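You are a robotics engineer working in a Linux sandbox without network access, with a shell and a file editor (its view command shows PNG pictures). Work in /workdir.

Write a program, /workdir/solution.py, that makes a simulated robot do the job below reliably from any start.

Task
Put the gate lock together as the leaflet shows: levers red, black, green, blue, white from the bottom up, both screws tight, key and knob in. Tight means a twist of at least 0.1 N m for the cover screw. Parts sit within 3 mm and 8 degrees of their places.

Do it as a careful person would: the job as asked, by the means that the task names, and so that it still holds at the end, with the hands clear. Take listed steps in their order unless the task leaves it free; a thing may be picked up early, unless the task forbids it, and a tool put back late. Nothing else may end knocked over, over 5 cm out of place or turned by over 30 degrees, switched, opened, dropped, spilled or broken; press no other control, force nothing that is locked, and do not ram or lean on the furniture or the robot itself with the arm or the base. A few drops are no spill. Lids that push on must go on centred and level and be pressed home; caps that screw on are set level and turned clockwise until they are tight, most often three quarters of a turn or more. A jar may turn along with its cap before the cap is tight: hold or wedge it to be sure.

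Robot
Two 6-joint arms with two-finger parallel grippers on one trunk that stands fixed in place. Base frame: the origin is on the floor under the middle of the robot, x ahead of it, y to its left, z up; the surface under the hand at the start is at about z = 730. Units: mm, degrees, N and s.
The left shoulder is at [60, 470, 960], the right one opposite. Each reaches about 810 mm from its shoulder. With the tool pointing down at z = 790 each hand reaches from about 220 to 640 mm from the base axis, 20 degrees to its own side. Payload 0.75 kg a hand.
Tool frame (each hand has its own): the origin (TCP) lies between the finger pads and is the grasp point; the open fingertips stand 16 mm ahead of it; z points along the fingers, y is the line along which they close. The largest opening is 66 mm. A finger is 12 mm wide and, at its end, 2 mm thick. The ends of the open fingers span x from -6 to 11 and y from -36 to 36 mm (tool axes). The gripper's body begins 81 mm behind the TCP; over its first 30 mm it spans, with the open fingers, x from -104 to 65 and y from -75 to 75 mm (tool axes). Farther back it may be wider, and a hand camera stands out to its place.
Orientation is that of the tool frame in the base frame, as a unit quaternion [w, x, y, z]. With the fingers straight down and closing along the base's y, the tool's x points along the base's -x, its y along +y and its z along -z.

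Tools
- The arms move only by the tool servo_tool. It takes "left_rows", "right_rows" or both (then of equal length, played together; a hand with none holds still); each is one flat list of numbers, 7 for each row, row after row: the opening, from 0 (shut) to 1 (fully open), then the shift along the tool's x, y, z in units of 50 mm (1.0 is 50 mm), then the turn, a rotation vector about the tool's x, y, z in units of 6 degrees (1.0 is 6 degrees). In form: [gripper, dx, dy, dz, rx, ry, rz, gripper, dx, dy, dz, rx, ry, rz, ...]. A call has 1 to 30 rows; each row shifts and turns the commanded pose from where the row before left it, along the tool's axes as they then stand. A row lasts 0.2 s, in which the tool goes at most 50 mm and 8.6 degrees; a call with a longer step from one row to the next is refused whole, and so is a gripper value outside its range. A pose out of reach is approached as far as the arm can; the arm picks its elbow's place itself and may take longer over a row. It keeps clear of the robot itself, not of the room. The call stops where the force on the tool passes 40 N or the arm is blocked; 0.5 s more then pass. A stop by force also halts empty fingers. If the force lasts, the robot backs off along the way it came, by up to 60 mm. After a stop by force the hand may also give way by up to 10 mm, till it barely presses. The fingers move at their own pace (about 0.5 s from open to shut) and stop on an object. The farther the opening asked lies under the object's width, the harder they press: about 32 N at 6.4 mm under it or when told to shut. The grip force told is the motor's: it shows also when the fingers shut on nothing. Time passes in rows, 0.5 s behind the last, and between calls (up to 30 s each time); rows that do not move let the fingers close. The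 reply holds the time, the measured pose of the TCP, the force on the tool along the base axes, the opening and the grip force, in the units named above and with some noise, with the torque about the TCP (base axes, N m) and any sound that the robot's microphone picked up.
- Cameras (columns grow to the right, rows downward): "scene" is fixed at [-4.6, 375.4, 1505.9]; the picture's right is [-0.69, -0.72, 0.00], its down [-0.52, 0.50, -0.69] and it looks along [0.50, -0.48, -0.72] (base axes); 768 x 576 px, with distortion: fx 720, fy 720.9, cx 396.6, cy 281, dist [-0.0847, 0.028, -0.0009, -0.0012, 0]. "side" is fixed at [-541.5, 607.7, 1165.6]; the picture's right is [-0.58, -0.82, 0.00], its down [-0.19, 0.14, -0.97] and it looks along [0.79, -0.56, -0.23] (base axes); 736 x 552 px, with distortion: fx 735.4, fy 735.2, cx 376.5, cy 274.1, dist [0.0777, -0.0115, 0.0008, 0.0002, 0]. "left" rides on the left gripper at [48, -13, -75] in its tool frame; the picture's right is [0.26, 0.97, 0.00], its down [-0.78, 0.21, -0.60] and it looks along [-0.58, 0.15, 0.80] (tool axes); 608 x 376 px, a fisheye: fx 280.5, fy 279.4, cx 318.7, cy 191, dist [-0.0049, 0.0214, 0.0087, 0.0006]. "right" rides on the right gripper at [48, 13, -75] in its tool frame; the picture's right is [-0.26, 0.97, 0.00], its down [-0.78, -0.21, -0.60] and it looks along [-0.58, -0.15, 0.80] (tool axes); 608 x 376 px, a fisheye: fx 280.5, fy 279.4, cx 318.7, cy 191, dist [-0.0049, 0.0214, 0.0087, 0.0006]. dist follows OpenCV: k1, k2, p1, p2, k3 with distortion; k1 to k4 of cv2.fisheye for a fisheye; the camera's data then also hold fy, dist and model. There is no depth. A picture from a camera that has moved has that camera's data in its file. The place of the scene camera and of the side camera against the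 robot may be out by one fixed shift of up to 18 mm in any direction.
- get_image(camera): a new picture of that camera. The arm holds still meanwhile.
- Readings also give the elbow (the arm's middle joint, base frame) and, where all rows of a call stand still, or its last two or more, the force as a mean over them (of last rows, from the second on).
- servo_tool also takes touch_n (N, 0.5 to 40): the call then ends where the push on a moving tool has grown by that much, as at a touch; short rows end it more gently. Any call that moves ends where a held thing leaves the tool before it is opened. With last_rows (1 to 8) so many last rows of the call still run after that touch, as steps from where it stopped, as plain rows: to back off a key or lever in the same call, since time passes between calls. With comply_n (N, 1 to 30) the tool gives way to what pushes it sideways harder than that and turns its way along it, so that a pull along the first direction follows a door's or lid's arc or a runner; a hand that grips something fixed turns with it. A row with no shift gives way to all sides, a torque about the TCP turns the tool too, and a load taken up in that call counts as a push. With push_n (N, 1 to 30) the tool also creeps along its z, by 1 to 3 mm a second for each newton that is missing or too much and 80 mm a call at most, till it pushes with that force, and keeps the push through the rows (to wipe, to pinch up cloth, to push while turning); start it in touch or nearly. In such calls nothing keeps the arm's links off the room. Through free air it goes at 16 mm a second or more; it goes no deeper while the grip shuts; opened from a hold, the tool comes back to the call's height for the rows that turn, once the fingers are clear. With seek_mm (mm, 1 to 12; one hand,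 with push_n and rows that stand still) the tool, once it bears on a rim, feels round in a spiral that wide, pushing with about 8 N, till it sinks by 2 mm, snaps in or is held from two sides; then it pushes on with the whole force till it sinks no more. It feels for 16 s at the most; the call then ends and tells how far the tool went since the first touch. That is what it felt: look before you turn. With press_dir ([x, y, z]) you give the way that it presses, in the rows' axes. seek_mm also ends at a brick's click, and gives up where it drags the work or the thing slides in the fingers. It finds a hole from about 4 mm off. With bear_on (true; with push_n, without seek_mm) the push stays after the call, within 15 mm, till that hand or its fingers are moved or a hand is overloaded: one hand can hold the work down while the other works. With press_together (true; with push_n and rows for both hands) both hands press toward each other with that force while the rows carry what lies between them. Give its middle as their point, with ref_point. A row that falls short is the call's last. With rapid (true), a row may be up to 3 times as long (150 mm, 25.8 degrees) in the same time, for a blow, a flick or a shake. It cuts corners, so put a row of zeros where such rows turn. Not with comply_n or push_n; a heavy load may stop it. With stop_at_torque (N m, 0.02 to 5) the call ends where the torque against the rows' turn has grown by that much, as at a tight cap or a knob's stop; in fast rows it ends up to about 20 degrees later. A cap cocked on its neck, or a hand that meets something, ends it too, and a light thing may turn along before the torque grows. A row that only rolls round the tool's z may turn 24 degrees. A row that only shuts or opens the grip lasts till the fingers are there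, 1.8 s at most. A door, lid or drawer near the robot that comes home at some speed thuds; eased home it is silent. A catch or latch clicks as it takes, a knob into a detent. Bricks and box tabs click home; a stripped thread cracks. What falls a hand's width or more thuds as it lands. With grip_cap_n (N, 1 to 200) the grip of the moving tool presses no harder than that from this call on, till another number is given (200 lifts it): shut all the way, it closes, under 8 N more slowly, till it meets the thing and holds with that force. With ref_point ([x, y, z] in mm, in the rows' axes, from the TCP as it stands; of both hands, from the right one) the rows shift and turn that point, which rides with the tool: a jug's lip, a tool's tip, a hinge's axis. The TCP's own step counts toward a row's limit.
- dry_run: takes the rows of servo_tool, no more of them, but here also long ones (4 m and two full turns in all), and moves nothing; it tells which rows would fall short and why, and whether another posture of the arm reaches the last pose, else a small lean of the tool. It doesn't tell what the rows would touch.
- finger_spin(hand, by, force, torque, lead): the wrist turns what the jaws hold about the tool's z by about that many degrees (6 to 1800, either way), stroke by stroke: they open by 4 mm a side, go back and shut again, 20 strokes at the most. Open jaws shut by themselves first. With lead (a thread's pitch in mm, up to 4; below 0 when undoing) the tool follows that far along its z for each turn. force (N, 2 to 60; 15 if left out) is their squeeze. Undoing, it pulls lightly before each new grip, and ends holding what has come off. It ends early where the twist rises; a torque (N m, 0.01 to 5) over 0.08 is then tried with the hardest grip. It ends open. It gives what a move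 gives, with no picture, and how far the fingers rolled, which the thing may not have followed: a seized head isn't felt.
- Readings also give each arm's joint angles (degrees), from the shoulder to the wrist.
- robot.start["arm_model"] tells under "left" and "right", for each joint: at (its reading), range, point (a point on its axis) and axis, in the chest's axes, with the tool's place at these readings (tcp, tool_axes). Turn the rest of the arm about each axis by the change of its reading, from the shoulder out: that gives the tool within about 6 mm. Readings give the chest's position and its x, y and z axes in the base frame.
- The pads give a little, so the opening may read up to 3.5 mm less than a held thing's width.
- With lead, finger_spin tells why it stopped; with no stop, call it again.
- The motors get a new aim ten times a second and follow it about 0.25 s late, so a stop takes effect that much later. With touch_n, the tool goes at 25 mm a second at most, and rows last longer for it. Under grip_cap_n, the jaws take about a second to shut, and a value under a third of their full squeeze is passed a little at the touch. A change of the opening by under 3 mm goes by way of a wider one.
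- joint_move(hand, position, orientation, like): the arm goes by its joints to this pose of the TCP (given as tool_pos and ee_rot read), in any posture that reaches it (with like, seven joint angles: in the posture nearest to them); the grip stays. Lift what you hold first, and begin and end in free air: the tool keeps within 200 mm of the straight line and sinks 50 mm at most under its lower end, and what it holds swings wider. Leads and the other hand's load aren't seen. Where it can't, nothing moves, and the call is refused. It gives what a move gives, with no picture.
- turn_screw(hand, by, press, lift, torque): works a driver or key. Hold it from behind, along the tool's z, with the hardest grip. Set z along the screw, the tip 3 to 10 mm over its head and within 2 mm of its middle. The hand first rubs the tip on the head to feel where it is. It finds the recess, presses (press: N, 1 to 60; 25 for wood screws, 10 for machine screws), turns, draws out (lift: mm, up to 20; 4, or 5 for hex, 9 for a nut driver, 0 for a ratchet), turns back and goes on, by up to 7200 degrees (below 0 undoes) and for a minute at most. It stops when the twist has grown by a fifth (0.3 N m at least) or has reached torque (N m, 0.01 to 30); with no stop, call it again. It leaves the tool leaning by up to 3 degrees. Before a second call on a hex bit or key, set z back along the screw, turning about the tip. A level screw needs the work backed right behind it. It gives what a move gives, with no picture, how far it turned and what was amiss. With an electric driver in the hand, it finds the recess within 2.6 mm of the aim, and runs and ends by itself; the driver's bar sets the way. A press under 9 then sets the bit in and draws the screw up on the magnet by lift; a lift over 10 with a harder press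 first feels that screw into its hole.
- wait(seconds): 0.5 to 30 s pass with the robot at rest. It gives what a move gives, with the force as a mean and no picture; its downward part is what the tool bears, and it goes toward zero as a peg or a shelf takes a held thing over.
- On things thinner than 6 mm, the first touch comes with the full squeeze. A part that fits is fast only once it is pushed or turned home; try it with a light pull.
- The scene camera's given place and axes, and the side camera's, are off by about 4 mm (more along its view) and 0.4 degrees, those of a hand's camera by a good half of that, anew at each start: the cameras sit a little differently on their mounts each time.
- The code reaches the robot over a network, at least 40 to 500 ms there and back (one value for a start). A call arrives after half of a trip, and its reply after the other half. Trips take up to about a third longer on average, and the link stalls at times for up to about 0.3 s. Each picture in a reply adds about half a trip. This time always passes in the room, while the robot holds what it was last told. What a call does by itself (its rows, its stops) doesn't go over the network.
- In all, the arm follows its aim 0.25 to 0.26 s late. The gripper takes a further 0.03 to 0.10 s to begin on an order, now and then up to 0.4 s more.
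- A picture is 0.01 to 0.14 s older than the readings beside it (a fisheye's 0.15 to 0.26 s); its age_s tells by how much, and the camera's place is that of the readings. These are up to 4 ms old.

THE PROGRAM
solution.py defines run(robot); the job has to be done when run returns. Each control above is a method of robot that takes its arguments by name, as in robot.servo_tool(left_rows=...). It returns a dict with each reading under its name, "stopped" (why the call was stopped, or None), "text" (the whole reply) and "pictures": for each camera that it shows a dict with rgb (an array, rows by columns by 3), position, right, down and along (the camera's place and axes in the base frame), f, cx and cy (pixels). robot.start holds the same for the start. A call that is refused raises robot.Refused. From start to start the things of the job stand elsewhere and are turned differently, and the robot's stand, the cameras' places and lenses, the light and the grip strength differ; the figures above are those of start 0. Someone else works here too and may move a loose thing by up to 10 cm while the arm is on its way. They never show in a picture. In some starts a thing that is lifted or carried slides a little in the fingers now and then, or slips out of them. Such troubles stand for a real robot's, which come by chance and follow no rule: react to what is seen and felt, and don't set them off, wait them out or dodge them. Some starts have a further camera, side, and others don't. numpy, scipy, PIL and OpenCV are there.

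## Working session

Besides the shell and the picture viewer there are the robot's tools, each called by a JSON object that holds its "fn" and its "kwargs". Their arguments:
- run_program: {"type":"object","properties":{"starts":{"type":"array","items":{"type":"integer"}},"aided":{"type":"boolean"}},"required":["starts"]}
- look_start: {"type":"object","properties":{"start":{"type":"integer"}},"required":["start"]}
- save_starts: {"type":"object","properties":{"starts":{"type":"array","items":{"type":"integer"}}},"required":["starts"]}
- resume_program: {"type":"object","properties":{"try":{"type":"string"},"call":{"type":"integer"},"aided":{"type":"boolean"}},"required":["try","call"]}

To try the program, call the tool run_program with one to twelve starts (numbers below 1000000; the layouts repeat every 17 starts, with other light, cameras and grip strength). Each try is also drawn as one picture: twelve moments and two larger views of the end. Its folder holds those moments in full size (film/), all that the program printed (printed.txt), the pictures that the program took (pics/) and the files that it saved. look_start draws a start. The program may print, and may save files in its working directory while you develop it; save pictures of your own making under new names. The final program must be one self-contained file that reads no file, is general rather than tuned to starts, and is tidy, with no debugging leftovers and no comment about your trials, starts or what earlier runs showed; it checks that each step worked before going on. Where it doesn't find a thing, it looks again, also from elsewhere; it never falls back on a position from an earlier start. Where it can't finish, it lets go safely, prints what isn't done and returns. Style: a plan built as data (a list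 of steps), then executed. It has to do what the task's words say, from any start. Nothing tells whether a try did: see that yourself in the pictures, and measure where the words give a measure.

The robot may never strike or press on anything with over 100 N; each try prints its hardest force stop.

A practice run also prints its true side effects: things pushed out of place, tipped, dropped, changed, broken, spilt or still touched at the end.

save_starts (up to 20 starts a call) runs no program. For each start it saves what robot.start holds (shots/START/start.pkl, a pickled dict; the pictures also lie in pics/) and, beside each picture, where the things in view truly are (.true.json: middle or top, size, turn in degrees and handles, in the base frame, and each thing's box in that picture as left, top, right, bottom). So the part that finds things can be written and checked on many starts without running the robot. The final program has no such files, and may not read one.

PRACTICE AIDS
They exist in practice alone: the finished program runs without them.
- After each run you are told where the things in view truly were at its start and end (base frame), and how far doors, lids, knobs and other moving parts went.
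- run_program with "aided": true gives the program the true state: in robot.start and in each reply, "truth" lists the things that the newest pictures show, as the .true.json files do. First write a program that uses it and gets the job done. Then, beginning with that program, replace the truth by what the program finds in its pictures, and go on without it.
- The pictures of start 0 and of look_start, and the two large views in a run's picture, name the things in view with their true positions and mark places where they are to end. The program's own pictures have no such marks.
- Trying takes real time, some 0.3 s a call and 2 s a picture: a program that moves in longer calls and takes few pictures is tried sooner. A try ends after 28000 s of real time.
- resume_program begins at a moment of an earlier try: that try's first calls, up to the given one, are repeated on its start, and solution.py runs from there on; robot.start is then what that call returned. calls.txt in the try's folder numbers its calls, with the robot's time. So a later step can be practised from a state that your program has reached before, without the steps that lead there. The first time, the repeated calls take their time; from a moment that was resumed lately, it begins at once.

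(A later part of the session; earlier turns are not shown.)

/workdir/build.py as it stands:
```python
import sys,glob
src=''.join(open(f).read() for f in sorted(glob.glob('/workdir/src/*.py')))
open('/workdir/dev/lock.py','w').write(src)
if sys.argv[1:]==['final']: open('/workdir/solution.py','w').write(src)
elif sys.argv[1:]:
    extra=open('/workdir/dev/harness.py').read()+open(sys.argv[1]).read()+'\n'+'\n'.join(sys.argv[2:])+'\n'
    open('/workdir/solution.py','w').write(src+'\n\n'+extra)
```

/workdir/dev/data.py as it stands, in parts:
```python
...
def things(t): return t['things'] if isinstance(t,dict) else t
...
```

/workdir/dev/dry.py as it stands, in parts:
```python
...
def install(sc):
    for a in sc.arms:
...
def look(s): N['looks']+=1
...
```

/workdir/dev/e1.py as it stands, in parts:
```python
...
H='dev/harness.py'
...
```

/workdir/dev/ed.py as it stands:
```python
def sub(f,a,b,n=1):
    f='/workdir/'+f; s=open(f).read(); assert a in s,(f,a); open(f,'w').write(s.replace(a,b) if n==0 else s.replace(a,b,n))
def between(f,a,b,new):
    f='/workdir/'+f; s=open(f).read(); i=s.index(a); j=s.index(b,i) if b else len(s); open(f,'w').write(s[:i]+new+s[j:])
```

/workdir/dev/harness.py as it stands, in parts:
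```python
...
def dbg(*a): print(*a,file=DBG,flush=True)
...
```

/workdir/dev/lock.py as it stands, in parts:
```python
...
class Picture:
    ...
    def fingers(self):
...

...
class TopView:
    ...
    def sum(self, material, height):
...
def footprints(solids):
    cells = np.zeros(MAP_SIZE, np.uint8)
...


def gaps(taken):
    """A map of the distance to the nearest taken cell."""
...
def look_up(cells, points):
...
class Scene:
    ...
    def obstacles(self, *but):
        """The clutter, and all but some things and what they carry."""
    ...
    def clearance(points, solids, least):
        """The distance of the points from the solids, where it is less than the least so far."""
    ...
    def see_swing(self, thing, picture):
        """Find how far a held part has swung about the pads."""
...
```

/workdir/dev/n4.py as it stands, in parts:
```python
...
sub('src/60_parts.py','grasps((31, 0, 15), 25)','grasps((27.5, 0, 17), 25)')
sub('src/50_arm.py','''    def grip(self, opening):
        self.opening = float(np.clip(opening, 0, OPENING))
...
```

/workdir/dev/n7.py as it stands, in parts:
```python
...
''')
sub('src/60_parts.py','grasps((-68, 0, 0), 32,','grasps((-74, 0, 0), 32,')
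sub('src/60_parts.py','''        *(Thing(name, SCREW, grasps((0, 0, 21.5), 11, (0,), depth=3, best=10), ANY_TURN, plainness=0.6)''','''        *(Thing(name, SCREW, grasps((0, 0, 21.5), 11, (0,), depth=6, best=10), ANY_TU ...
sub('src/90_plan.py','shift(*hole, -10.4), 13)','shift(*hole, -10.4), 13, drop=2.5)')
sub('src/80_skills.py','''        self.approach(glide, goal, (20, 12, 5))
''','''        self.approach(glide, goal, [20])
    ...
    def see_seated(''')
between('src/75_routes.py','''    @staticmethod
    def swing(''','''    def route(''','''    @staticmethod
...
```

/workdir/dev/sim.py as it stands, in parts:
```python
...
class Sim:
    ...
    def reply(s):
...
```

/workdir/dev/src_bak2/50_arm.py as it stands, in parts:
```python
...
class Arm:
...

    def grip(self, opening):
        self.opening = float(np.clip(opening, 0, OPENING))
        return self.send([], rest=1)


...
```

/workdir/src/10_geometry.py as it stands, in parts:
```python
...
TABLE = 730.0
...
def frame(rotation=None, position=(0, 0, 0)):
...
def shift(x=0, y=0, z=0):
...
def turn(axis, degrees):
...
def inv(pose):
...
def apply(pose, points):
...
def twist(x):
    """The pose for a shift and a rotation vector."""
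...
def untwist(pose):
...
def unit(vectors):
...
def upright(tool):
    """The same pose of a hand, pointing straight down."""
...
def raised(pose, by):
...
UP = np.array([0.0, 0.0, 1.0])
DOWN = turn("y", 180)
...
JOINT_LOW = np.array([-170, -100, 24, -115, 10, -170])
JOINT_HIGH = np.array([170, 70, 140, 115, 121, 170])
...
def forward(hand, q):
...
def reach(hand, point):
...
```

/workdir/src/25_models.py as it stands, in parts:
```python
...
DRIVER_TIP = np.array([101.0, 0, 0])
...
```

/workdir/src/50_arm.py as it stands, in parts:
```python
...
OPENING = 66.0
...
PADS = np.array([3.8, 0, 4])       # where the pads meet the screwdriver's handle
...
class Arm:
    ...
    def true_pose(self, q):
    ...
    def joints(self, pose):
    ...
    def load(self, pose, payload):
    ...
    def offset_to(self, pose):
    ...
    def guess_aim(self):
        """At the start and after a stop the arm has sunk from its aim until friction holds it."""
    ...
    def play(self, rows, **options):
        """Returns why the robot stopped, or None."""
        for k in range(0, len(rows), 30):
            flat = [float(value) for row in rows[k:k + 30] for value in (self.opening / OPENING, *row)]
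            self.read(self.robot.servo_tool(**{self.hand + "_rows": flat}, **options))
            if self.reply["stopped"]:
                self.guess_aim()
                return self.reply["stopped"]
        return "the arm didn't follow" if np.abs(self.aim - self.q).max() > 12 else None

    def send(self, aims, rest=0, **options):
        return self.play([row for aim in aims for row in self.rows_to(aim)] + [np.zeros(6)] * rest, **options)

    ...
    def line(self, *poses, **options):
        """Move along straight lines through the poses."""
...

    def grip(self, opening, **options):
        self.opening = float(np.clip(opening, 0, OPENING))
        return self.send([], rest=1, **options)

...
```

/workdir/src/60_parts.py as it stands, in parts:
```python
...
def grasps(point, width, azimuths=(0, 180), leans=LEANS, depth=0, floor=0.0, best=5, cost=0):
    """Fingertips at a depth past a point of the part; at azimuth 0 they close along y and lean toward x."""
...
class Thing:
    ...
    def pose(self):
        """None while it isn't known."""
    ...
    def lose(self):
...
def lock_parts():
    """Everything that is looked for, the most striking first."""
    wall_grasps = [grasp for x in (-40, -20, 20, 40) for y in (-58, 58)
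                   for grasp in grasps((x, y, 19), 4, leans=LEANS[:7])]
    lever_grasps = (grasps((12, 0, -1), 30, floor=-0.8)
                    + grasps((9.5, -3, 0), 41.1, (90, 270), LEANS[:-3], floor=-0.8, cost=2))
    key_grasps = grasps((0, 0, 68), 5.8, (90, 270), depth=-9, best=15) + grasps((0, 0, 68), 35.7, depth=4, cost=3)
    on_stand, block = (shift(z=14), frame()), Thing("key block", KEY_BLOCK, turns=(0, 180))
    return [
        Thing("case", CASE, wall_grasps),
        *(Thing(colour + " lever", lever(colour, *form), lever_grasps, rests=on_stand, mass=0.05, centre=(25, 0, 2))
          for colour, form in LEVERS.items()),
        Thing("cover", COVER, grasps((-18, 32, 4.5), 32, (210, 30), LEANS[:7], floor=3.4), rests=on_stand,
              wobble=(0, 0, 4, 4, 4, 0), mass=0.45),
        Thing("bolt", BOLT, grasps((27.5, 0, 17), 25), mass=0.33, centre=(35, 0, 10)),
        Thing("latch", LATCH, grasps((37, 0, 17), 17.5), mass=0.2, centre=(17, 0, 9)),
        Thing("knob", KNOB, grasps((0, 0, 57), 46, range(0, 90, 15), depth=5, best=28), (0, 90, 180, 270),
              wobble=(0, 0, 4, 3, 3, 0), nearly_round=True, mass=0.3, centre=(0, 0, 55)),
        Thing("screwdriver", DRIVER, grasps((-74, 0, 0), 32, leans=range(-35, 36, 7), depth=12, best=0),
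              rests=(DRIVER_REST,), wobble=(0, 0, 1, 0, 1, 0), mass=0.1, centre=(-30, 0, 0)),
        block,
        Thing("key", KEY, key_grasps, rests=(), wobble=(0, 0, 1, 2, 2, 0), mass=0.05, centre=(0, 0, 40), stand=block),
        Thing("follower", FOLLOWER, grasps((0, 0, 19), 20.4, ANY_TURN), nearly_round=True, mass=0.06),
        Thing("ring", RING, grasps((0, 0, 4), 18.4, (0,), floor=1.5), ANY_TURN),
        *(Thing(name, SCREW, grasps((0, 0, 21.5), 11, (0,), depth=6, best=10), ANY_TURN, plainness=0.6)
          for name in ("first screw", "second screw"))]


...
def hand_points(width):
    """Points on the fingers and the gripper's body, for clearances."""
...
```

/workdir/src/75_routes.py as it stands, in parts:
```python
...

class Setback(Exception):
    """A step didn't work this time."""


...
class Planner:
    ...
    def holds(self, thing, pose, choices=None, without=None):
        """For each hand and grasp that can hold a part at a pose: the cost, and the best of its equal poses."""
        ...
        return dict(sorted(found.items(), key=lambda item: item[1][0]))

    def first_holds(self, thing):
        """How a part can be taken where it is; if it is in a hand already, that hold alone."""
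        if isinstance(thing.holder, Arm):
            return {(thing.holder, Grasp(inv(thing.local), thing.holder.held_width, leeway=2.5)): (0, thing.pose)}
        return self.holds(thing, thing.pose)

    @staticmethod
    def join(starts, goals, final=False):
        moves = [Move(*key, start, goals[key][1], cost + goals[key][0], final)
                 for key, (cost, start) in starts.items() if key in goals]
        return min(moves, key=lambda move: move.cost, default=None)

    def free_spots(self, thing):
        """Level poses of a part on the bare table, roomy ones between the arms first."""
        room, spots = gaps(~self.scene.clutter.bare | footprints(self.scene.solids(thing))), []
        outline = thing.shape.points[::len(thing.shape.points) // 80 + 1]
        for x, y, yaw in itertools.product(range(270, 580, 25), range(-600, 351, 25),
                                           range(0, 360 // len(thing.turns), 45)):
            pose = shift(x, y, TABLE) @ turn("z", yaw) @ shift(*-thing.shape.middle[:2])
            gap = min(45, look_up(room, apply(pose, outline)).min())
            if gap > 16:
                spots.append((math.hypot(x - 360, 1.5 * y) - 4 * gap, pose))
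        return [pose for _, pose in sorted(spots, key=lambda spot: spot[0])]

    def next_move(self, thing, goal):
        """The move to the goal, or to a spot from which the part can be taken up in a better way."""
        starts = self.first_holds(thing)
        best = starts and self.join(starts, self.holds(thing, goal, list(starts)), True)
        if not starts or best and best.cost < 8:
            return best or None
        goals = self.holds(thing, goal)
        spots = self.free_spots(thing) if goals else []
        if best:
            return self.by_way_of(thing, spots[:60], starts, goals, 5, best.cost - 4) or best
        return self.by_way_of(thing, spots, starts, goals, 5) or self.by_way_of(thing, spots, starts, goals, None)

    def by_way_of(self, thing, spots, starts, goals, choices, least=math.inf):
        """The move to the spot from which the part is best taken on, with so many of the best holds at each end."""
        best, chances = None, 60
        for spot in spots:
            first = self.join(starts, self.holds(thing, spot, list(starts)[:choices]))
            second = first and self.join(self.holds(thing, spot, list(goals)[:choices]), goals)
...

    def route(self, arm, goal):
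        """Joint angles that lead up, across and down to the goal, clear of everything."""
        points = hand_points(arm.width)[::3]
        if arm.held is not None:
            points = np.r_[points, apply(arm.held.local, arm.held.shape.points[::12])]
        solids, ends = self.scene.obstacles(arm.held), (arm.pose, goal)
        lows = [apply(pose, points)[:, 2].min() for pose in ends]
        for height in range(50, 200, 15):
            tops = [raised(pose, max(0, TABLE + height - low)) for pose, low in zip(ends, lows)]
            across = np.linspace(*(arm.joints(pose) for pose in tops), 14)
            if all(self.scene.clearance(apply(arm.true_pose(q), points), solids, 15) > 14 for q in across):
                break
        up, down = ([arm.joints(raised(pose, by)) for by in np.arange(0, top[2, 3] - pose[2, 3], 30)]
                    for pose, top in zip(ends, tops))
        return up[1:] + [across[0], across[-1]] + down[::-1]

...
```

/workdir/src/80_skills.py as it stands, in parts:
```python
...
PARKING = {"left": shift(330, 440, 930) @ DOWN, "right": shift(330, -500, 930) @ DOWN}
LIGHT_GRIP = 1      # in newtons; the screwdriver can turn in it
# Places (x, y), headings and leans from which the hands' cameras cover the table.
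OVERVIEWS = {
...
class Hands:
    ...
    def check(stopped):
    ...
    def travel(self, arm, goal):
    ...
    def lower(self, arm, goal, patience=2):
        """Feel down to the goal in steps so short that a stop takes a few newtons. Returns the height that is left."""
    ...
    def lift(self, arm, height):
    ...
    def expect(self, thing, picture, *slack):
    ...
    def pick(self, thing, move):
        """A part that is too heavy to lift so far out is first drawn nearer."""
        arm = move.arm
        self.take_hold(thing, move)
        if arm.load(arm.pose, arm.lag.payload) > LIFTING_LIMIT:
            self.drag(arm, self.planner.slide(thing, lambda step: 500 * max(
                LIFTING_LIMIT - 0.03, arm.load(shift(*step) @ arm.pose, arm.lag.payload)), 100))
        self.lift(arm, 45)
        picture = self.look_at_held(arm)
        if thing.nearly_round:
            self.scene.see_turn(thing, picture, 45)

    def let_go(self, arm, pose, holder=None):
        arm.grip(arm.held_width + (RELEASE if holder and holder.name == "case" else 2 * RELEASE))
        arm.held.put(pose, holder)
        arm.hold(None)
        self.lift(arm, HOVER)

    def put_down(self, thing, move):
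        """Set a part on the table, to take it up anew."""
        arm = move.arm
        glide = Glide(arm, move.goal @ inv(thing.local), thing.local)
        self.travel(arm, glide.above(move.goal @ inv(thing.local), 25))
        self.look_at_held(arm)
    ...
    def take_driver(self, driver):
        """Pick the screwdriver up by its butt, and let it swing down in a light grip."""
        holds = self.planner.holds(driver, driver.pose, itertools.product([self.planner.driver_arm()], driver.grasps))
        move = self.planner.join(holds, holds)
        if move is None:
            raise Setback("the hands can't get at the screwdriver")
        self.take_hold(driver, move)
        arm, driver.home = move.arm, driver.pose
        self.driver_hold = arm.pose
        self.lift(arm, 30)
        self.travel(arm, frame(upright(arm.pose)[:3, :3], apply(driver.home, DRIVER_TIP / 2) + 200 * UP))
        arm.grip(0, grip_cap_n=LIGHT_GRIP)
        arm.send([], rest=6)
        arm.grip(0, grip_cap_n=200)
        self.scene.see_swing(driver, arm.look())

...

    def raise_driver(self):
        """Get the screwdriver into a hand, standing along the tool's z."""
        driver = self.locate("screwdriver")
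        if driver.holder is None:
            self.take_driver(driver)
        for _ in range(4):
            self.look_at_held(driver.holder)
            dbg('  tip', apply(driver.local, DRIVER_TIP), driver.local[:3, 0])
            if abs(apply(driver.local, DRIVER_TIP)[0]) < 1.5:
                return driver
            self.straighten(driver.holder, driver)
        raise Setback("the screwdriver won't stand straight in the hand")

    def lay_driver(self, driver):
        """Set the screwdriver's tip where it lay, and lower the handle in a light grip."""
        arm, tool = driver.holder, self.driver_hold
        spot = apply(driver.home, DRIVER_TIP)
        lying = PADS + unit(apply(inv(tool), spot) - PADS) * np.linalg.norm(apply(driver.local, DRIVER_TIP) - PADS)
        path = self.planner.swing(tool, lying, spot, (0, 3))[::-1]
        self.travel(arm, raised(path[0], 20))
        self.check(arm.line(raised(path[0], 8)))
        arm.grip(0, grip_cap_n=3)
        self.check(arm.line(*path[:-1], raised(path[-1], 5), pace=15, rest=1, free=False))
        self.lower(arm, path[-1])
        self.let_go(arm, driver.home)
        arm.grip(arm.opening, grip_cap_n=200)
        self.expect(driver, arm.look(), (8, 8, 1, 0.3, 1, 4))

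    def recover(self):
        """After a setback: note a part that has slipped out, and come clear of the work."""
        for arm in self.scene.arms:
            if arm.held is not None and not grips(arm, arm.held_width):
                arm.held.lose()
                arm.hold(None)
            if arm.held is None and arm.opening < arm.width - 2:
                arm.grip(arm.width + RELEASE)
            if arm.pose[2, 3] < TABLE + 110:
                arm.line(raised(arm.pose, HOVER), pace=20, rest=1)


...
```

View /workdir/runs/048_start69/film.png

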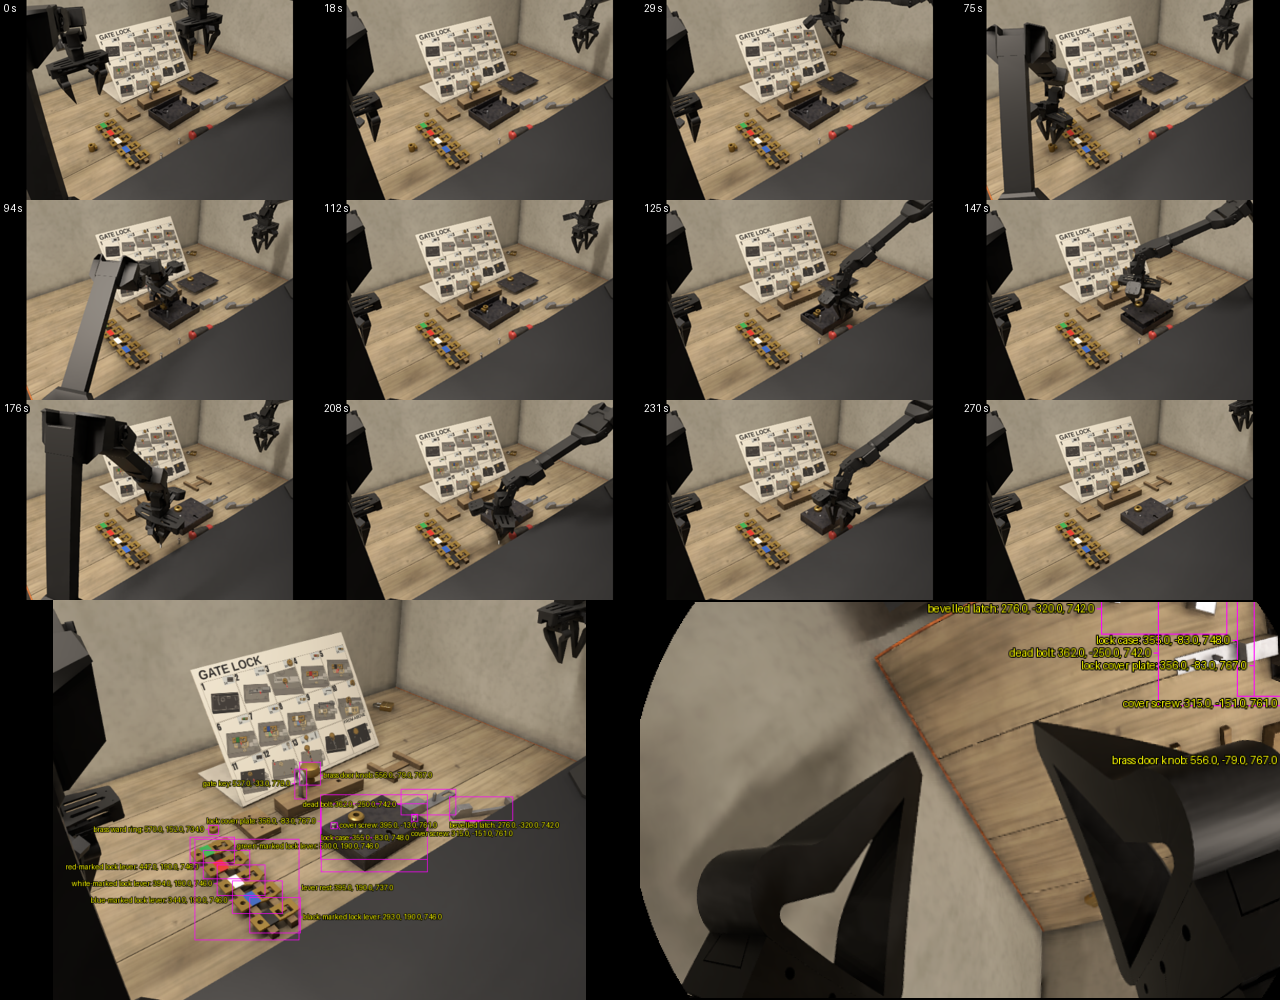

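```bash
cd /workdir/dev; cat > n8.py <<'E'
from ed import *
sub('src/60_parts.py','grasps((-74, 0, 0), 32,','grasps((-66, 0, 0), 32,')
between('src/50_arm.py','''            if self.reply["stopped"]:''','''    def send(''','''            stopped = self.reply["stopped"]
            if stopped:
                break
        else:
            stopped = "the arm didn't follow" if np.abs(self.aim - self.q).max() > 12 else None
        if stopped:
            self.guess_aim()
        return stopped

''')
sub('src/50_arm.py','''    def grip(self, opening, **options):
        self.opening = float(np.clip(opening, 0, OPENING))
        return self.send([], rest=1, **options)''','''    def grip(self, opening):
        self.opening = float(np.clip(opening, 0, OPENING))
        return self.send([], rest=1)''')
between('src/75_routes.py','''    @staticmethod
    def swing(''','''    def route(''','''    @staticmethod
    def swing(tool, tip):
        """Poses that turn a hand upright over the origin, where the tip of the screwdriver in it stays."""
        length = np.linalg.norm(tip - PADS)
        start, end = slant(tip), slant(length * UP)
        lean = untwist(inv(tool) @ upright(tool))[3:]
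        return [frame(tool[:3, :3]) @ twist(np.r_[0, 0, 0, k * lean])
                @ shift(*-PADS - apply(turn("y", start + k * (end - start)), (0, tip[1], length)))
                for k in np.linspace(0, 1, 2 + int(abs(end - start) / 7))]

    def straightening(self, arm, tip):
        """A swing on a bare spot of the table, all through which the screwdriver stands about upright."""
        path = self.swing(DOWN @ turn("y", np.clip(slant(tip), -6, 6) - slant(tip)), tip)
        room, solids, options = self.room(arm.held), self.scene.obstacles(arm.held), []
        for x, y in itertools.product(range(340, 560, 35), range(-600, 351, 35)):
            if look_up(room, np.array([(x, y)]))[0] > 25 and 330 < reach(arm.hand, np.array([x, y, 0])) < 500:
                for yaw in range(0, 360, 20):
                    poses = [shift(x, y, TABLE) @ turn("z", yaw) @ pose for pose in path]
                    qs = np.array([arm.joints(poses[k]) for k in (0, len(poses) // 2, -1)])
                    margin = min((qs - JOINT_LOW).min(), (JOINT_HIGH - qs).min(), 25)
                    options.append((np.abs(qs[0] - arm.q).sum() / 40 - margin, margin, poses))
        for _, margin, poses in sorted(options, key=lambda option: option[0]):
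            points = np.concatenate([apply(pose, hand_points(arm.width)) for pose in poses])
            if margin > 5 and self.scene.clearance(points, solids, 25) > 24 and points[:, 0].min() > 220:
                return poses
        raise Setback("there is no room to raise the screwdriver")

''')
sub('src/75_routes.py','''    def free_spots(self, thing):
        """Level poses of a part on the bare table, roomy ones between the arms first."""
        room, spots = gaps(~self.scene.clutter.bare | footprints(self.scene.solids(thing))), []
''','''    def room(self, thing):
        """A map of how much bare table there is around each place, for a part."""
        return gaps(~self.scene.clutter.bare | footprints(self.scene.solids(thing)))

    def free_spots(self, thing):
        """Level poses of a part on the bare table, roomy ones between the arms first."""
        room, spots = self.room(thing), []
''')
sub('src/75_routes.py','''            if all(self.scene.clearance(apply(arm.true_pose(q), points), solids, 15) > 14 for q in across):
''','''            swept = np.concatenate([apply(arm.true_pose(q), points) for q in across])
            if self.scene.clearance(swept, solids, 15) > 14 and swept[:, 2].min() > TABLE + 25:
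''')
sub('src/75_routes.py','''class Setback(''','''def slant(tip):
    """The angle at which a tip stands off the tool's z, as seen from the pads."""
    return math.degrees(math.atan2(*(tip - PADS)[::2]))


class Setback(''')
between('src/80_skills.py','''        self.lift(arm, 30)
        self.travel(arm, frame(upright''','''    def raise_driver''','''        self.lift(arm, 45)

    def straighten(self, arm, driver):
        """Press the screwdriver's tip on the table and turn the hand, till the tool's axis runs through the tip."""
        path = self.planner.straightening(arm, apply(driver.local, DRIVER_TIP))
        self.travel(arm, raised(path[0], 25))
        self.check(arm.line(raised(path[0], 10)))
        height = self.lower(arm, raised(path[0], -12), 1) - 12
        dbg('  touch', height, path[-1][:3, 3], arm.q, len(path))
        for part in np.array_split(np.array(path), 1 + len(path) // 4):
            self.check(arm.line(*(raised(pose, height - 4) for pose in part), pace=3, rest=1, free=False))
            dbg('  swung', -arm.offset_to(part[-1]), arm.force, arm.width)
        self.lift(arm, 25)
        self.scene.see_swing(driver, arm.look())

''')
sub('src/80_skills.py','"""Pick the screwdriver up by its butt, and let it swing down in a light grip."""','"""Pick the screwdriver up near its butt."""')
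between('src/80_skills.py','    def lay_driver','    def recover','''    def lay_driver(self, driver):
        """Set the screwdriver's tip where it lay and lower the handle, which turns in the fingers."""
        arm, tool = driver.holder, self.driver_hold
        spot, tip = apply(driver.home, DRIVER_TIP), apply(driver.local, DRIVER_TIP)
        lying = PADS + unit(apply(inv(tool), spot) - PADS) * np.linalg.norm(tip - PADS)
        path = [shift(*spot) @ pose for pose in self.planner.swing(tool, lying)[::-1]]
        self.travel(arm, raised(path[0], 25))
        self.check(arm.line(raised(path[0], 8)))
        height = self.lower(arm, raised(path[0], -8), 1) - 8
        self.check(arm.line(*(raised(pose, height - 3) for pose in path[:-1]), raised(path[-1], 5), pace=15, rest=1,
                            free=False))
        self.lower(arm, path[-1])
        self.let_go(arm, driver.home)
        self.expect(driver, arm.look(), (8, 8, 1, 0.3, 1, 4))

''')
sub('src/80_skills.py','LIGHT_GRIP = 1      # in newtons; the screwdriver can turn in it\n','')
E
python3 n8.py; cat > x15.py <<'E'
def probe(H):
    arm=H.arms['right']
    for y,z,yaw in ((-42,750,0),(-42,750,180),(-42,750,90),(-42,750,-90),(-42,900,0),(-200,750,0),(-200,750,180),(-300,750,0),(-300,900,180)):
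        q=arm.aim; rows=[]
        P=[shift(330,y,z)@turn('z',yaw if yaw!=180 else 170)@DOWN]+[shift(x,y,z)@turn('z',yaw if yaw!=180 else 170)@DOWN for x in range(300,119,-10)]
        here=forward('right',q)
        for p in P:
            s=untwist(inv(here)@p); rows+=[1.0,*map(float,s[:3]/50),*map(float,s[3:]/6)]; here=p
        try: r=H.robot.r.dry_run(right_rows=rows); dbg('PROBE',y,z,yaw,r['text'][:700])
        except Exception as e: dbg('PROBE',e)
_main=main
def main(robot):
    _main(robot); probe(HANDS)
E
cd ..; python3 build.py dev/x15.py "STEPS=[14,15,16,17,18]" "LIMIT=20" "ATTEMPTS=2" "RESUME='/workdir/runs/047_start69/ck14.pkl'"; cd dev; cat > n9.py <<'E'
from util import *
import dry,lock
for s in range(17):
    SC,P,G=pickle.load(open(f'sc{s}.pkl','rb')); dry.install(SC); pl=Planner(SC); a=SC.arms[1]; d=SC.things['screwdriver']
    for n in ('bolt','latch','cover','follower','ring'): SC.things[n].lose()
    h=pl.holds(d,d.pose,itertools.product([a],d.grasps)); m=pl.join(h,h); a.q=a.joints(raised(d.pose@m.grasp.pose,45)); d.holder=a; d.local=inv(m.grasp.pose); a.held=d; a.width=32
    t=time.time(); tip=apply(d.local,DRIVER_TIP)
    try: p=pl.straightening(a,tip); print(s,round(slant(tip)),round(m.cost,1),a.q.round(),p[-1][:3,3].round(),a.joints(p[0]).round(),a.joints(p[-1]).round(),round(time.time()-t,1))
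    except Setback as e: print(s,e)
E
OMP_NUM_THREADS=1 python3 n9.py
```

```text
0 104 1.7 [ 64.  51.  62.   6.  53. -20.] [ 480. -600.  901.] [  6.  50.  92. -83. 108. 143.] [-17.  21.  92.  -2.  69. -95.] 0.3
1 90 1.0 [ 64.  34.  93.   3.  49. -22.] [ 410. -180.  901.] [ 62.  43.  92. -75.  95. 136.] [39. 24. 88.  1. 69. 79.] 0.4
2 83 1.0 [ 50.  28. 104.  -4.  50. -28.] [340. -75. 901.] [  34.   38.   98.   81.   78. -133.] [ 56.  29.  79.  -2.  72. -64.] 0.2
3 83 0.9 [ 56.  27. 106.  -1.  51. -17.] [340. -75. 901.] [  32.   38.   98.   83.   80. -133.] [ 54.  29.  78.   0.  73. -64.] 0.1
4 104 1.7 [ 62.  49.  66.  11.  52. -44.] [ 515. -600.  901.] [  7.  54.  81. -86. 106. 135.] [-15.  27.  83.  -2.  70. -96.] 0.4
5 90 1.0 [ 63.  38.  85.   1.  54. -24.] [ 480. -250.  901.] [   5.   43.   94.   80.   90. -138.] [ 28.  27.  81.  -2.  72. -74.] 0.2
6 97 1.1 [ 61.  35.  92.   4.  45. -33.] [ 445. -285.  901.] [   2.   36.  118.   95.   88. -153.] [ 27.  20.  95.  -4.  67. 128.] 0.5
7 97 1.2 [ 64.  41.  81.   3.  50. -31.] [ 480. -285.  901.] [ 48.  50.  86. -81. 103. 138.] [ 25.  25.  87.  -3.  69. -95.] 0.5
8 97 1.2 [ 57.  41.  81.   5.  48. -33.] [ 515. -425.  901.] [ 30.  49.  86. -79. 101. 137.] [  7.  24.  88.  -2.  67. -93.] 0.6
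9 90 1.1 [ 57.  37.  88.  -2.  53. -30.] [ 480. -320.  901.] [  -3.   43.   95.   72.   96. -138.] [ 21.  22.  91.  -4.  68. -80.] 0.3
10 90 1.1 [ 64.  37.  87.   3.  53. -39.] [ 515. -600.  901.] [ -39.   44.   91.   80.   92. -139.] [-16.  27.  82.   0.  71. -79.] 0.2
11 90 1.2 [ 61.  39.  83.   5.  54. -39.] [ 515. -495.  901.] [ -27.   45.   89.   77.   96. -137.] [ -4.  24.  88.   2.  68. -84.] 0.3
12 97 1.4 [ 60.  48.  66.   5.  56. -31.] [ 515. -600.  901.] [  6.  51.  82. -79. 102. 132.] [-16.  27.  83.  -0.  70. -98.] 0.3
13 97 1.3 [ 62.  47.  68.   7.  54. -21.] [ 480. -285.  901.] [ 47.  49.  87. -76. 100. 139.] [ 24.  24.  87.   2.  67. -94.] 0.5
14 97 1.4 [ 60.  45.  72.   7.  53. -27.] [ 515. -600.  901.] [  6.  51.  82. -77. 102. 134.] [-16.  27.  82.   2.  71. -96.] 0.5
15 90 1.0 [ 58.  34.  94.   8.  48. -32.] [ 340. -110.  901.] [  27.   39.  102.   90.   86. -139.] [ 51.  24.  88.   5.  68. -66.] 0.4
16 90 1.1 [ 58.  36.  89.   6.  53. -39.] [ 515. -425.  901.] [ -19.   41.   97.   82.   92. -140.] [  5.  24.  87.   2.  71. -76.] 0.2
```

```bash
cd /workdir/dev; cat > n10.py <<'E'
from ed import *
sub('src/75_routes.py','''                    qs = np.array([arm.joints(poses[k]) for k in (0, len(poses) // 2, -1)])
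''','''                    qs = np.unwrap([arm.joints(poses[k]) for k in (0, len(poses) // 2, -1)], axis=0, period=360)
''')
sub('src/75_routes.py','''            if margin > 5 and self.scene.clearance(points, solids, 25) > 24 and points[:, 0].min() > 220:
''','''            if margin > 5 and np.abs(points[:, 0] - 430).max() < 210 and self.scene.clearance(points, solids, 25) > 24:
''')
sub('src/75_routes.py','range(340, 560, 35), range(-600, 351, 35)','range(340, 560, 35), range(-540, 351, 35)')
E
python3 n10.py; cd ..; python3 build.py dev/x15.py "STEPS=[14,15,16,17,18]" "LIMIT=20" "ATTEMPTS=2" "RESUME='/workdir/runs/047_start69/ck14.pkl'"; cd dev; OMP_NUM_THREADS=1 python3 n9.py
```

```text
0 104 1.7 [ 64.  51.  62.   6.  53. -20.] [ 480. -540.  901.] [ 14.  51.  88. -77. 113. 142.] [-10.  19.  96.  -2.  68. -87.] 0.3
1 90 1.0 [ 64.  34.  93.   3.  49. -22.] [ 410. -190.  901.] [  15.   43.   93.   76.   96. -138.] [ 38.  23.  90.   1.  68. -82.] 0.4
2 83 1.0 [ 50.  28. 104.  -4.  50. -28.] [340. -85. 901.] [  33.   37.  100.   80.   78. -134.] [ 55.  28.  81.  -2.  70. -65.] 0.2
3 83 0.9 [ 56.  27. 106.  -1.  51. -17.] [340. -85. 901.] [  31.   37.   99.   82.   80. -134.] [ 54.  28.  81.   0.  72. -64.] 0.2
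4 104 1.7 [ 62.  49.  66.  11.  52. -44.] [ 480. -540.  901.] [ 15.  51.  88. -78. 111. 140.] [ -9.  19.  96.  -2.  65. -90.] 0.4
5 90 1.0 [ 63.  38.  85.   1.  54. -24.] [ 480. -260.  901.] [   4.   43.   94.   79.   91. -139.] [ 27.  27.  83.  -2.  71. -75.] 0.2
6 97 1.1 [ 61.  35.  92.   4.  45. -33.] [ 515. -435.  901.] [ 29.  50.  86. -82. 104. 139.] [  6.  25.  87.  -4.  70. -94.] 0.5
7 97 1.2 [ 64.  41.  81.   3.  50. -31.] [ 480. -295.  901.] [ 47.  49.  88. -82. 102. 139.] [ 24.  24.  88.  -3.  69. -96.] 0.4
8 97 1.2 [ 57.  41.  81.   5.  48. -33.] [ 515. -435.  901.] [ 29.  49.  88. -80. 100. 138.] [  6.  24.  88.  -2.  67. -95.] 0.5
9 90 1.1 [ 57.  37.  88.  -2.  53. -30.] [375. -85. 901.] [  30.   44.   91.   81.   87. -134.] [ 52.  32.  75.  -4.  75. -69.] 0.2
10 90 1.1 [ 64.  37.  87.   3.  53. -39.] [ 445. -260.  901.] [ 53.  37. 106. -83.  88. 140.] [28. 21. 92.  1. 68. 65.] 0.2
11 90 1.2 [ 61.  39.  83.   5.  54. -39.] [ 445. -225.  901.] [   8.   39.  103.   87.   85. -143.] [ 31.  24.  88.   2.  68. -69.] 0.2
12 97 1.4 [ 60.  48.  66.   5.  56. -31.] [ 480. -260.  901.] [ 49.  52.  81. -78. 104. 131.] [ 27.  26.  83.  -0.  70. -96.] 0.3
13 97 1.3 [ 62.  47.  68.   7.  54. -21.] [ 480. -260.  901.] [ 49.  51.  81. -75. 103. 136.] [ 26.  26.  84.   2.  69. -91.] 0.5
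14 97 1.4 [ 60.  45.  72.   7.  53. -27.] [ 480. -225.  901.] [ 51.  56.  71. -75. 107. 129.] [ 30.  30.  78.   2.  72. -90.] 0.3
15 90 1.0 [ 58.  34.  94.   8.  48. -32.] [ 340. -120.  901.] [  26.   38.  104.   89.   86. -140.] [ 51.  22.  90.   5.  67. -66.] 0.4
16 90 1.1 [ 58.  36.  89.   6.  53. -39.] [375. -85. 901.] [  28.   44.   91.   87.   88. -136.] [ 50.  32.  74.   2.  76. -71.] 0.2
```

{"fn": "resume_program", "kwargs": {"try": "047_start69", "call": 132, "aided": true}}

```text
start 69: the program ran to its end; ended at 394 s after 115 calls; force stops 0; side effects: none; picture: runs/049_start69/film.png
truly, at the start (base frame, mm): lock case middle [408.0, -64.0, 748.0], turned -86.0 degrees; dead bolt middle [362.0, -250.0, 742.0], turned 89.0 degrees; brass ward ring middle [570.0, 152.0, 734.0], turned 164.0 degrees; red-marked lock lever middle [447.0, 190.0, 746.0], turned -90.0 degrees; black-marked lock lever middle [293.0, 190.0, 746.0], turned -90.0 degrees; green-marked lock lever middle [500.0, 190.0, 746.0], turned -90.0 degrees; blue-marked lock lever middle [344.0, 190.0, 746.0], turned -90.0 degrees; white-marked lock lever middle [394.0, 190.0, 746.0], turned -90.0 degrees; bevelled latch middle [276.0, -320.0, 742.0], turned 64.0 degrees; brass follower middle [427.0, 281.0, 743.0], turned 91.0 degrees; lock cover plate middle [517.0, -306.0, 751.0], turned -88.0 degrees; gate key middle [527.0, -33.0, 779.0], turned -92.0 degrees; brass door knob middle [556.0, -79.0, 767.0], turned 178.0 degrees; cover screw middle [269.0, 35.0, 742.0], turned -116.0 degrees; cover screw middle [254.0, 125.0, 742.0], turned -74.0 degrees; lever rest middle [395.0, 190.0, 737.0], turned -90.0 degrees
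truly, at the end (base frame, mm): lock case middle [355.0, -83.0, 748.0], turned -87.0 degrees; dead bolt middle [362.0, -250.0, 742.0], turned 89.0 degrees; brass ward ring middle [570.0, 152.0, 734.0], turned 164.0 degrees; red-marked lock lever middle [447.0, 190.0, 746.0], turned -90.0 degrees; black-marked lock lever middle [293.0, 190.0, 746.0], turned -90.0 degrees; green-marked lock lever middle [500.0, 190.0, 746.0], turned -90.0 degrees; blue-marked lock lever middle [344.0, 190.0, 746.0], turned -90.0 degrees; white-marked lock lever middle [394.0, 190.0, 746.0], turned -90.0 degrees; bevelled latch middle [276.0, -320.0, 742.0], turned 64.0 degrees; lock cover plate middle [356.0, -82.0, 767.0], turned -87.0 degrees; gate key middle [527.0, -33.0, 779.0], turned -92.0 degrees; brass door knob middle [556.0, -79.0, 767.0], turned 178.0 degrees; cover screw middle [316.0, -151.0, 761.0], turned -121.0 degrees; cover screw middle [395.0, -13.0, 761.0], turned -56.0 degrees; lever rest middle [395.0, 190.0, 737.0], turned -90.0 degrees; cover rest middle [517.0, -305.0, 737.0], turned -88.0 degrees
tighten the first screw: the screwdriver won't stand straight in the hand
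tighten the first screw: the screwdriver won't stand straight in the hand
FAILED 14 from call 132
end 223 361.2
cpu 16 MB 134
```

```bash
cd /workdir; cat runs/049_start69/dbg.txt | cut -c1-420
```

```text
STEP 14 tighten the first screw call 132 t 228.4 wall 1
   #0 c134 DRIVER 0.72/401 [ 1.46 -0.51  0.16 -0.    0.11  0.22]
   #1 c134 DRIVER 0.72/400 [ 1.47 -0.5   0.17 -0.    0.12  0.23]
  approach 20 [-0.98  0.75  0.54] [-0.2   0.01  0.09]
  approach 5 [0.87 1.22 0.66] [0.06 0.01 0.06]
  lower [ 0.52  0.78 -0.42] [0.6 0.8 1.7]
  reach [ 0.52  0.78 -0.42]
  grip right 0 -> 31.6 29.2
  MOVED cross screwdriver [250.0, -108.0, 745.0] [251.0, -107.0, 791.0] -95.0 -96.0
   #2 c142 DRIVER 0.59/345 [ 0.36 -0.43  0.41 -0.62 -0.03  0.44]
   #3 c142 DRIVER 0.59/346 [ 0.42 -0.3   0.51 -1.31  0.11  0.5 ]
  tip [170.67   0.71   2.91] [ 1.    0.01 -0.  ]
  lower [ 1.26  0.87 12.72] [-1.6 -3.1  6.5]
  touch 0.7217678376044887 [ 444.48 -190.48  900.82] [ 57.81  44.72  89.9  -79.3   92.06 133.9 ] 15
  swung [ 2.3  -2.92 -3.79] [ 1.7  1.9 -3.4] 31.4
  swung [ 2.27 -3.35 -2.21] [ 0.2 -1.7 -2.5] 31.3
  swung [ 3.72 -8.32 -2.15] [ 0.3 -1.8 -3.7] 31.3
  swung [ 4.66 -8.89 -2.66] [-3.7 -6.1  0.1] 31.3
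  MOVED cross screwdriver [251.0, -107.0, 791.0] [426.0, -184.0, 857.0] -96.0 142.0
   #4 c155 DRIVER 0.57/407 [ 0.35  0.2  -0.54  0.23 -0.85 -0.  ]
   #5 c155 DRIVER 0.57/412 [ 0.43  0.25 -0.8   0.39 -1.04  0.2 ]
  tip [ 64.49  -1.71 161.19] [ 0.33 -0.01  0.94]
  lower [ 2.45 -0.99 14.46] [-0.5  0.3  9.8]
  touch 2.457990856615993 [ 446.03 -188.63  902.47] [ 38.86  26.96  83.08 -15.37  67.77  84.3 ] 5
  swung [ 0.59  1.12 -0.83] [-2.9 -2.1 -1.7] 31.3
  swung [ 3.88 -7.81 -1.23] [-2.7 -4.7 -0.2] 31.3
   #6 c165 DRIVER 0.54/356 [ 0.05  0.02 -0.07  0.03 -0.1   0.06]
   #7 c165 DRIVER 0.52/363 [-0.09 -0.    0.15 -0.18  0.27 -0.28]
  tip [ 51.11  -1.62 164.91] [ 0.25 -0.01  0.97]
  lower [ 0.07 -0.76 15.02] [ 0.2 -0.1  7.6]
  touch 3.021086207421945 [ 445.97 -188.7   901.69] [36.96 27.38 81.65 -9.71 69.45 80.3 ] 4
  swung [ 1.14 -0.3   1.34] [-3.2 -1.9 -0.4] 31.3
  swung [ 2.4  -4.26 -0.35] [-2.6 -4.4 -1. ] 31.3
   #8 c174 DRIVER 0.50/335 [-0.07 -0.1   0.23 -0.13  0.34  0.04]
   #9 c174 DRIVER 0.48/323 [-0.34 -0.08  0.64 -0.4   0.86 -0.66]
  tip [ 44.4   -1.44 166.62] [ 0.2  -0.01  0.98]
  lower [ 2.41 -1.36 14.96] [ 1.  -1.3 11.3]
  touch 2.95868516646874 [ 445.86 -188.84  901.57] [35.86 27.58 81.16 -7.51 69.45 78.7 ] 4
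  swung [0.51 0.04 1.66] [-1.2  0.  -1.4] 31.3
  swung [ 2.84 -4.3  -0.04] [-0.7 -2.6 -1.4] 31.3
  SETBACK 183 the screwdriver won't stand straight in the hand
   #10 c184 DRIVER 0.52/343 [ 0.02 -0.02 -0.    0.03  0.08  0.11]
   #11 c184 DRIVER 0.52/340 [ 0.07 -0.05 -0.08  0.14 -0.05  0.45]
  tip [ 44.98  -2.32 166.32] [ 0.21 -0.02  0.98]
  lower [ 2.96 -1.64 15.  ] [ 1.2  0.1 12.2]
  touch 3.001459404410525 [ 446.42 -188.16  901.44] [36.01 27.65 81.1  -8.   69.23 78.9 ] 4
  swung [ 1.49 -0.82  2.11] [-2.2 -2.3 -2.1] 31.3
  swung [ 3.37 -5.19 -2.38] [-1.3 -2.1  0.2] 31.3
  MOVED cross screwdriver [430.0, -178.0, 860.0] [429.0, -180.0, 854.0] 140.0 144.0
   #12 c194 DRIVER 0.55/357 [-0.03 -0.03  0.06 -0.    0.05  0.08]
   #13 c194 DRIVER 0.54/352 [-0.11 -0.06  0.18 -0.07  0.16 -0.01]
  tip [ 49.    -3.13 165.38] [ 0.23 -0.02  0.97]
  lower [ 0.93 -0.99 14.95] [ 0.1 -0.4  9.3]
  touch 2.9480072224838523 [ 446.94 -187.54  901.57] [36.67 27.57 81.32 -9.11 69.23 80.1 ] 4
  swung [ 2.04 -1.7   1.68] [-2.2 -3.2  1. ] 31.3
  swung [ 4.16 -5.27 -1.42] [-2.5 -3.6 -1. ] 31.3
   #14 c204 DRIVER 0.54/344 [-0.01 -0.05  0.08 -0.02  0.26  0.12]
   #15 c204 DRIVER 0.51/332 [-0.17 -0.07  0.38 -0.2   0.69 -0.14]
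  tip [ 46.45  -3.3  165.85] [ 0.22 -0.02  0.98]
  lower [ 1.58 -1.42 15.05] [ 1.3 -0.9 12. ]
  touch 3.046528881482459 [ 447.05 -187.41  901.37] [36.23 27.73 80.99 -8.19 69.43 79.2 ] 4
  swung [ 0.38 -0.47  3.26] [-2.5 -2.1 -1.7] 31.3
  swung [ 5.14 -6.41 -0.91] [-1.7 -3.7 -0.1] 31.3
   #16 c214 DRIVER 0.56/359 [ 0.01 -0.02  0.04 -0.01  0.11  0.04]
   #17 c214 DRIVER 0.56/369 [ 0.01 -0.03  0.05 -0.03  0.19  0.07]
  tip [ 48.    -3.88 165.4 ] [ 0.23 -0.03  0.97]
  lower [ 1.84 -0.85 15.28] [-0.8 -0.7  9.7]
  touch 3.2812410520282356 [ 447.42 -186.97  901.34] [36.54 27.95 80.63 -8.82 69.65 79.5 ] 4
  swung [ 3.02 -0.7   1.22] [-2.7 -1.1  1.7] 31.3
  swung [ 5.66 -5.03 -1.6 ] [-1.7 -4.3  0.6] 31.3
  MOVED cross screwdriver [434.0, -179.0, 858.0] [434.0, -177.0, 853.0] 143.0 144.0
  SETBACK 223 the screwdriver won't stand straight in the hand
  TRUE 14 first screw [array([  65.9,  -42.5,   31. , -121. ]), array([-67.8,  43.6,  31. , -56. ])]
  lower [-0.28  1.71  0.89] [0.6 1.3 7.3]
  lower [1.29 1.94 0.94] [0.9 0.8 5.6]
  grip right 42 -> 42.1 0.1
  MOVED cross screwdriver [434.0, -177.0, 853.0] [254.0, -104.0, 745.0] 144.0 -96.0
   #18 c237 DRIVER 0.72/393 [-3.55  2.84  0.   -0.   -0.18 -0.5 ]
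   #19 c237 DRIVER 0.72/394 [-3.56  2.83 -0.01 -0.   -0.19 -0.51]
PROBE -42 750 0 right hand would fall short: row 9, 10, 11, 12, 13, 14, 15, 16, 17, 18, 19, 20 (row 9: the arm would meet the robot's body; short by 12.0 mm and 0.0 degrees; no clear posture reaches the last pose from here)
PROBE -42 750 180 right hand would fall short: row 12, 13, 14, 15, 16, 17, 18, 19, 20 (row 12: the arm would meet the robot's body; short by 12.0 mm and 0.0 degrees; no clear posture reaches the last pose from here)
PROBE -42 750 90 right hand would fall short: row 7, 8, 9, 10, 11, 12, 13, 14, 15, 16, 17, 18, 19, 20 (row 7: the arm would meet the robot's body; short by 4.0 mm and 0.0 degrees; no clear posture reaches the last pose from here)
PROBE -42 750 -90 right hand would fall short: row 7, 8, 9, 10, 11, 12, 13, 14, 15, 16, 17, 18, 19, 20 (row 7: the arm would meet the robot's body; short by 4.0 mm and 0.0 degrees; no clear posture reaches the last pose from here)
PROBE -42 900 0 every row is in reach
PROBE -200 750 0 right hand would fall short: row 9, 10, 11, 12, 13, 14, 15, 16, 17, 18, 19, 20 (row 9: the arm would meet the robot's body; short by 12.0 mm and 0.0 degrees; no clear posture reaches the last pose from here)
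PROBE -200 750 180 right hand would fall short: row 12, 13, 14, 15, 16, 17, 18, 19, 20 (row 12: the arm would meet the robot's body; short by 13.0 mm and 0.0 degrees; no clear posture reaches the last pose from here)
PROBE -300 750 0 right hand would fall short: row 9, 10, 11, 12, 13, 14, 15, 16, 17, 18, 19, 20 (row 9: the arm would meet the robot's body; short by 11.0 mm and 0.0 degrees; no clear posture reaches the last pose from here)
PROBE -300 900 180 every row is in reach
```

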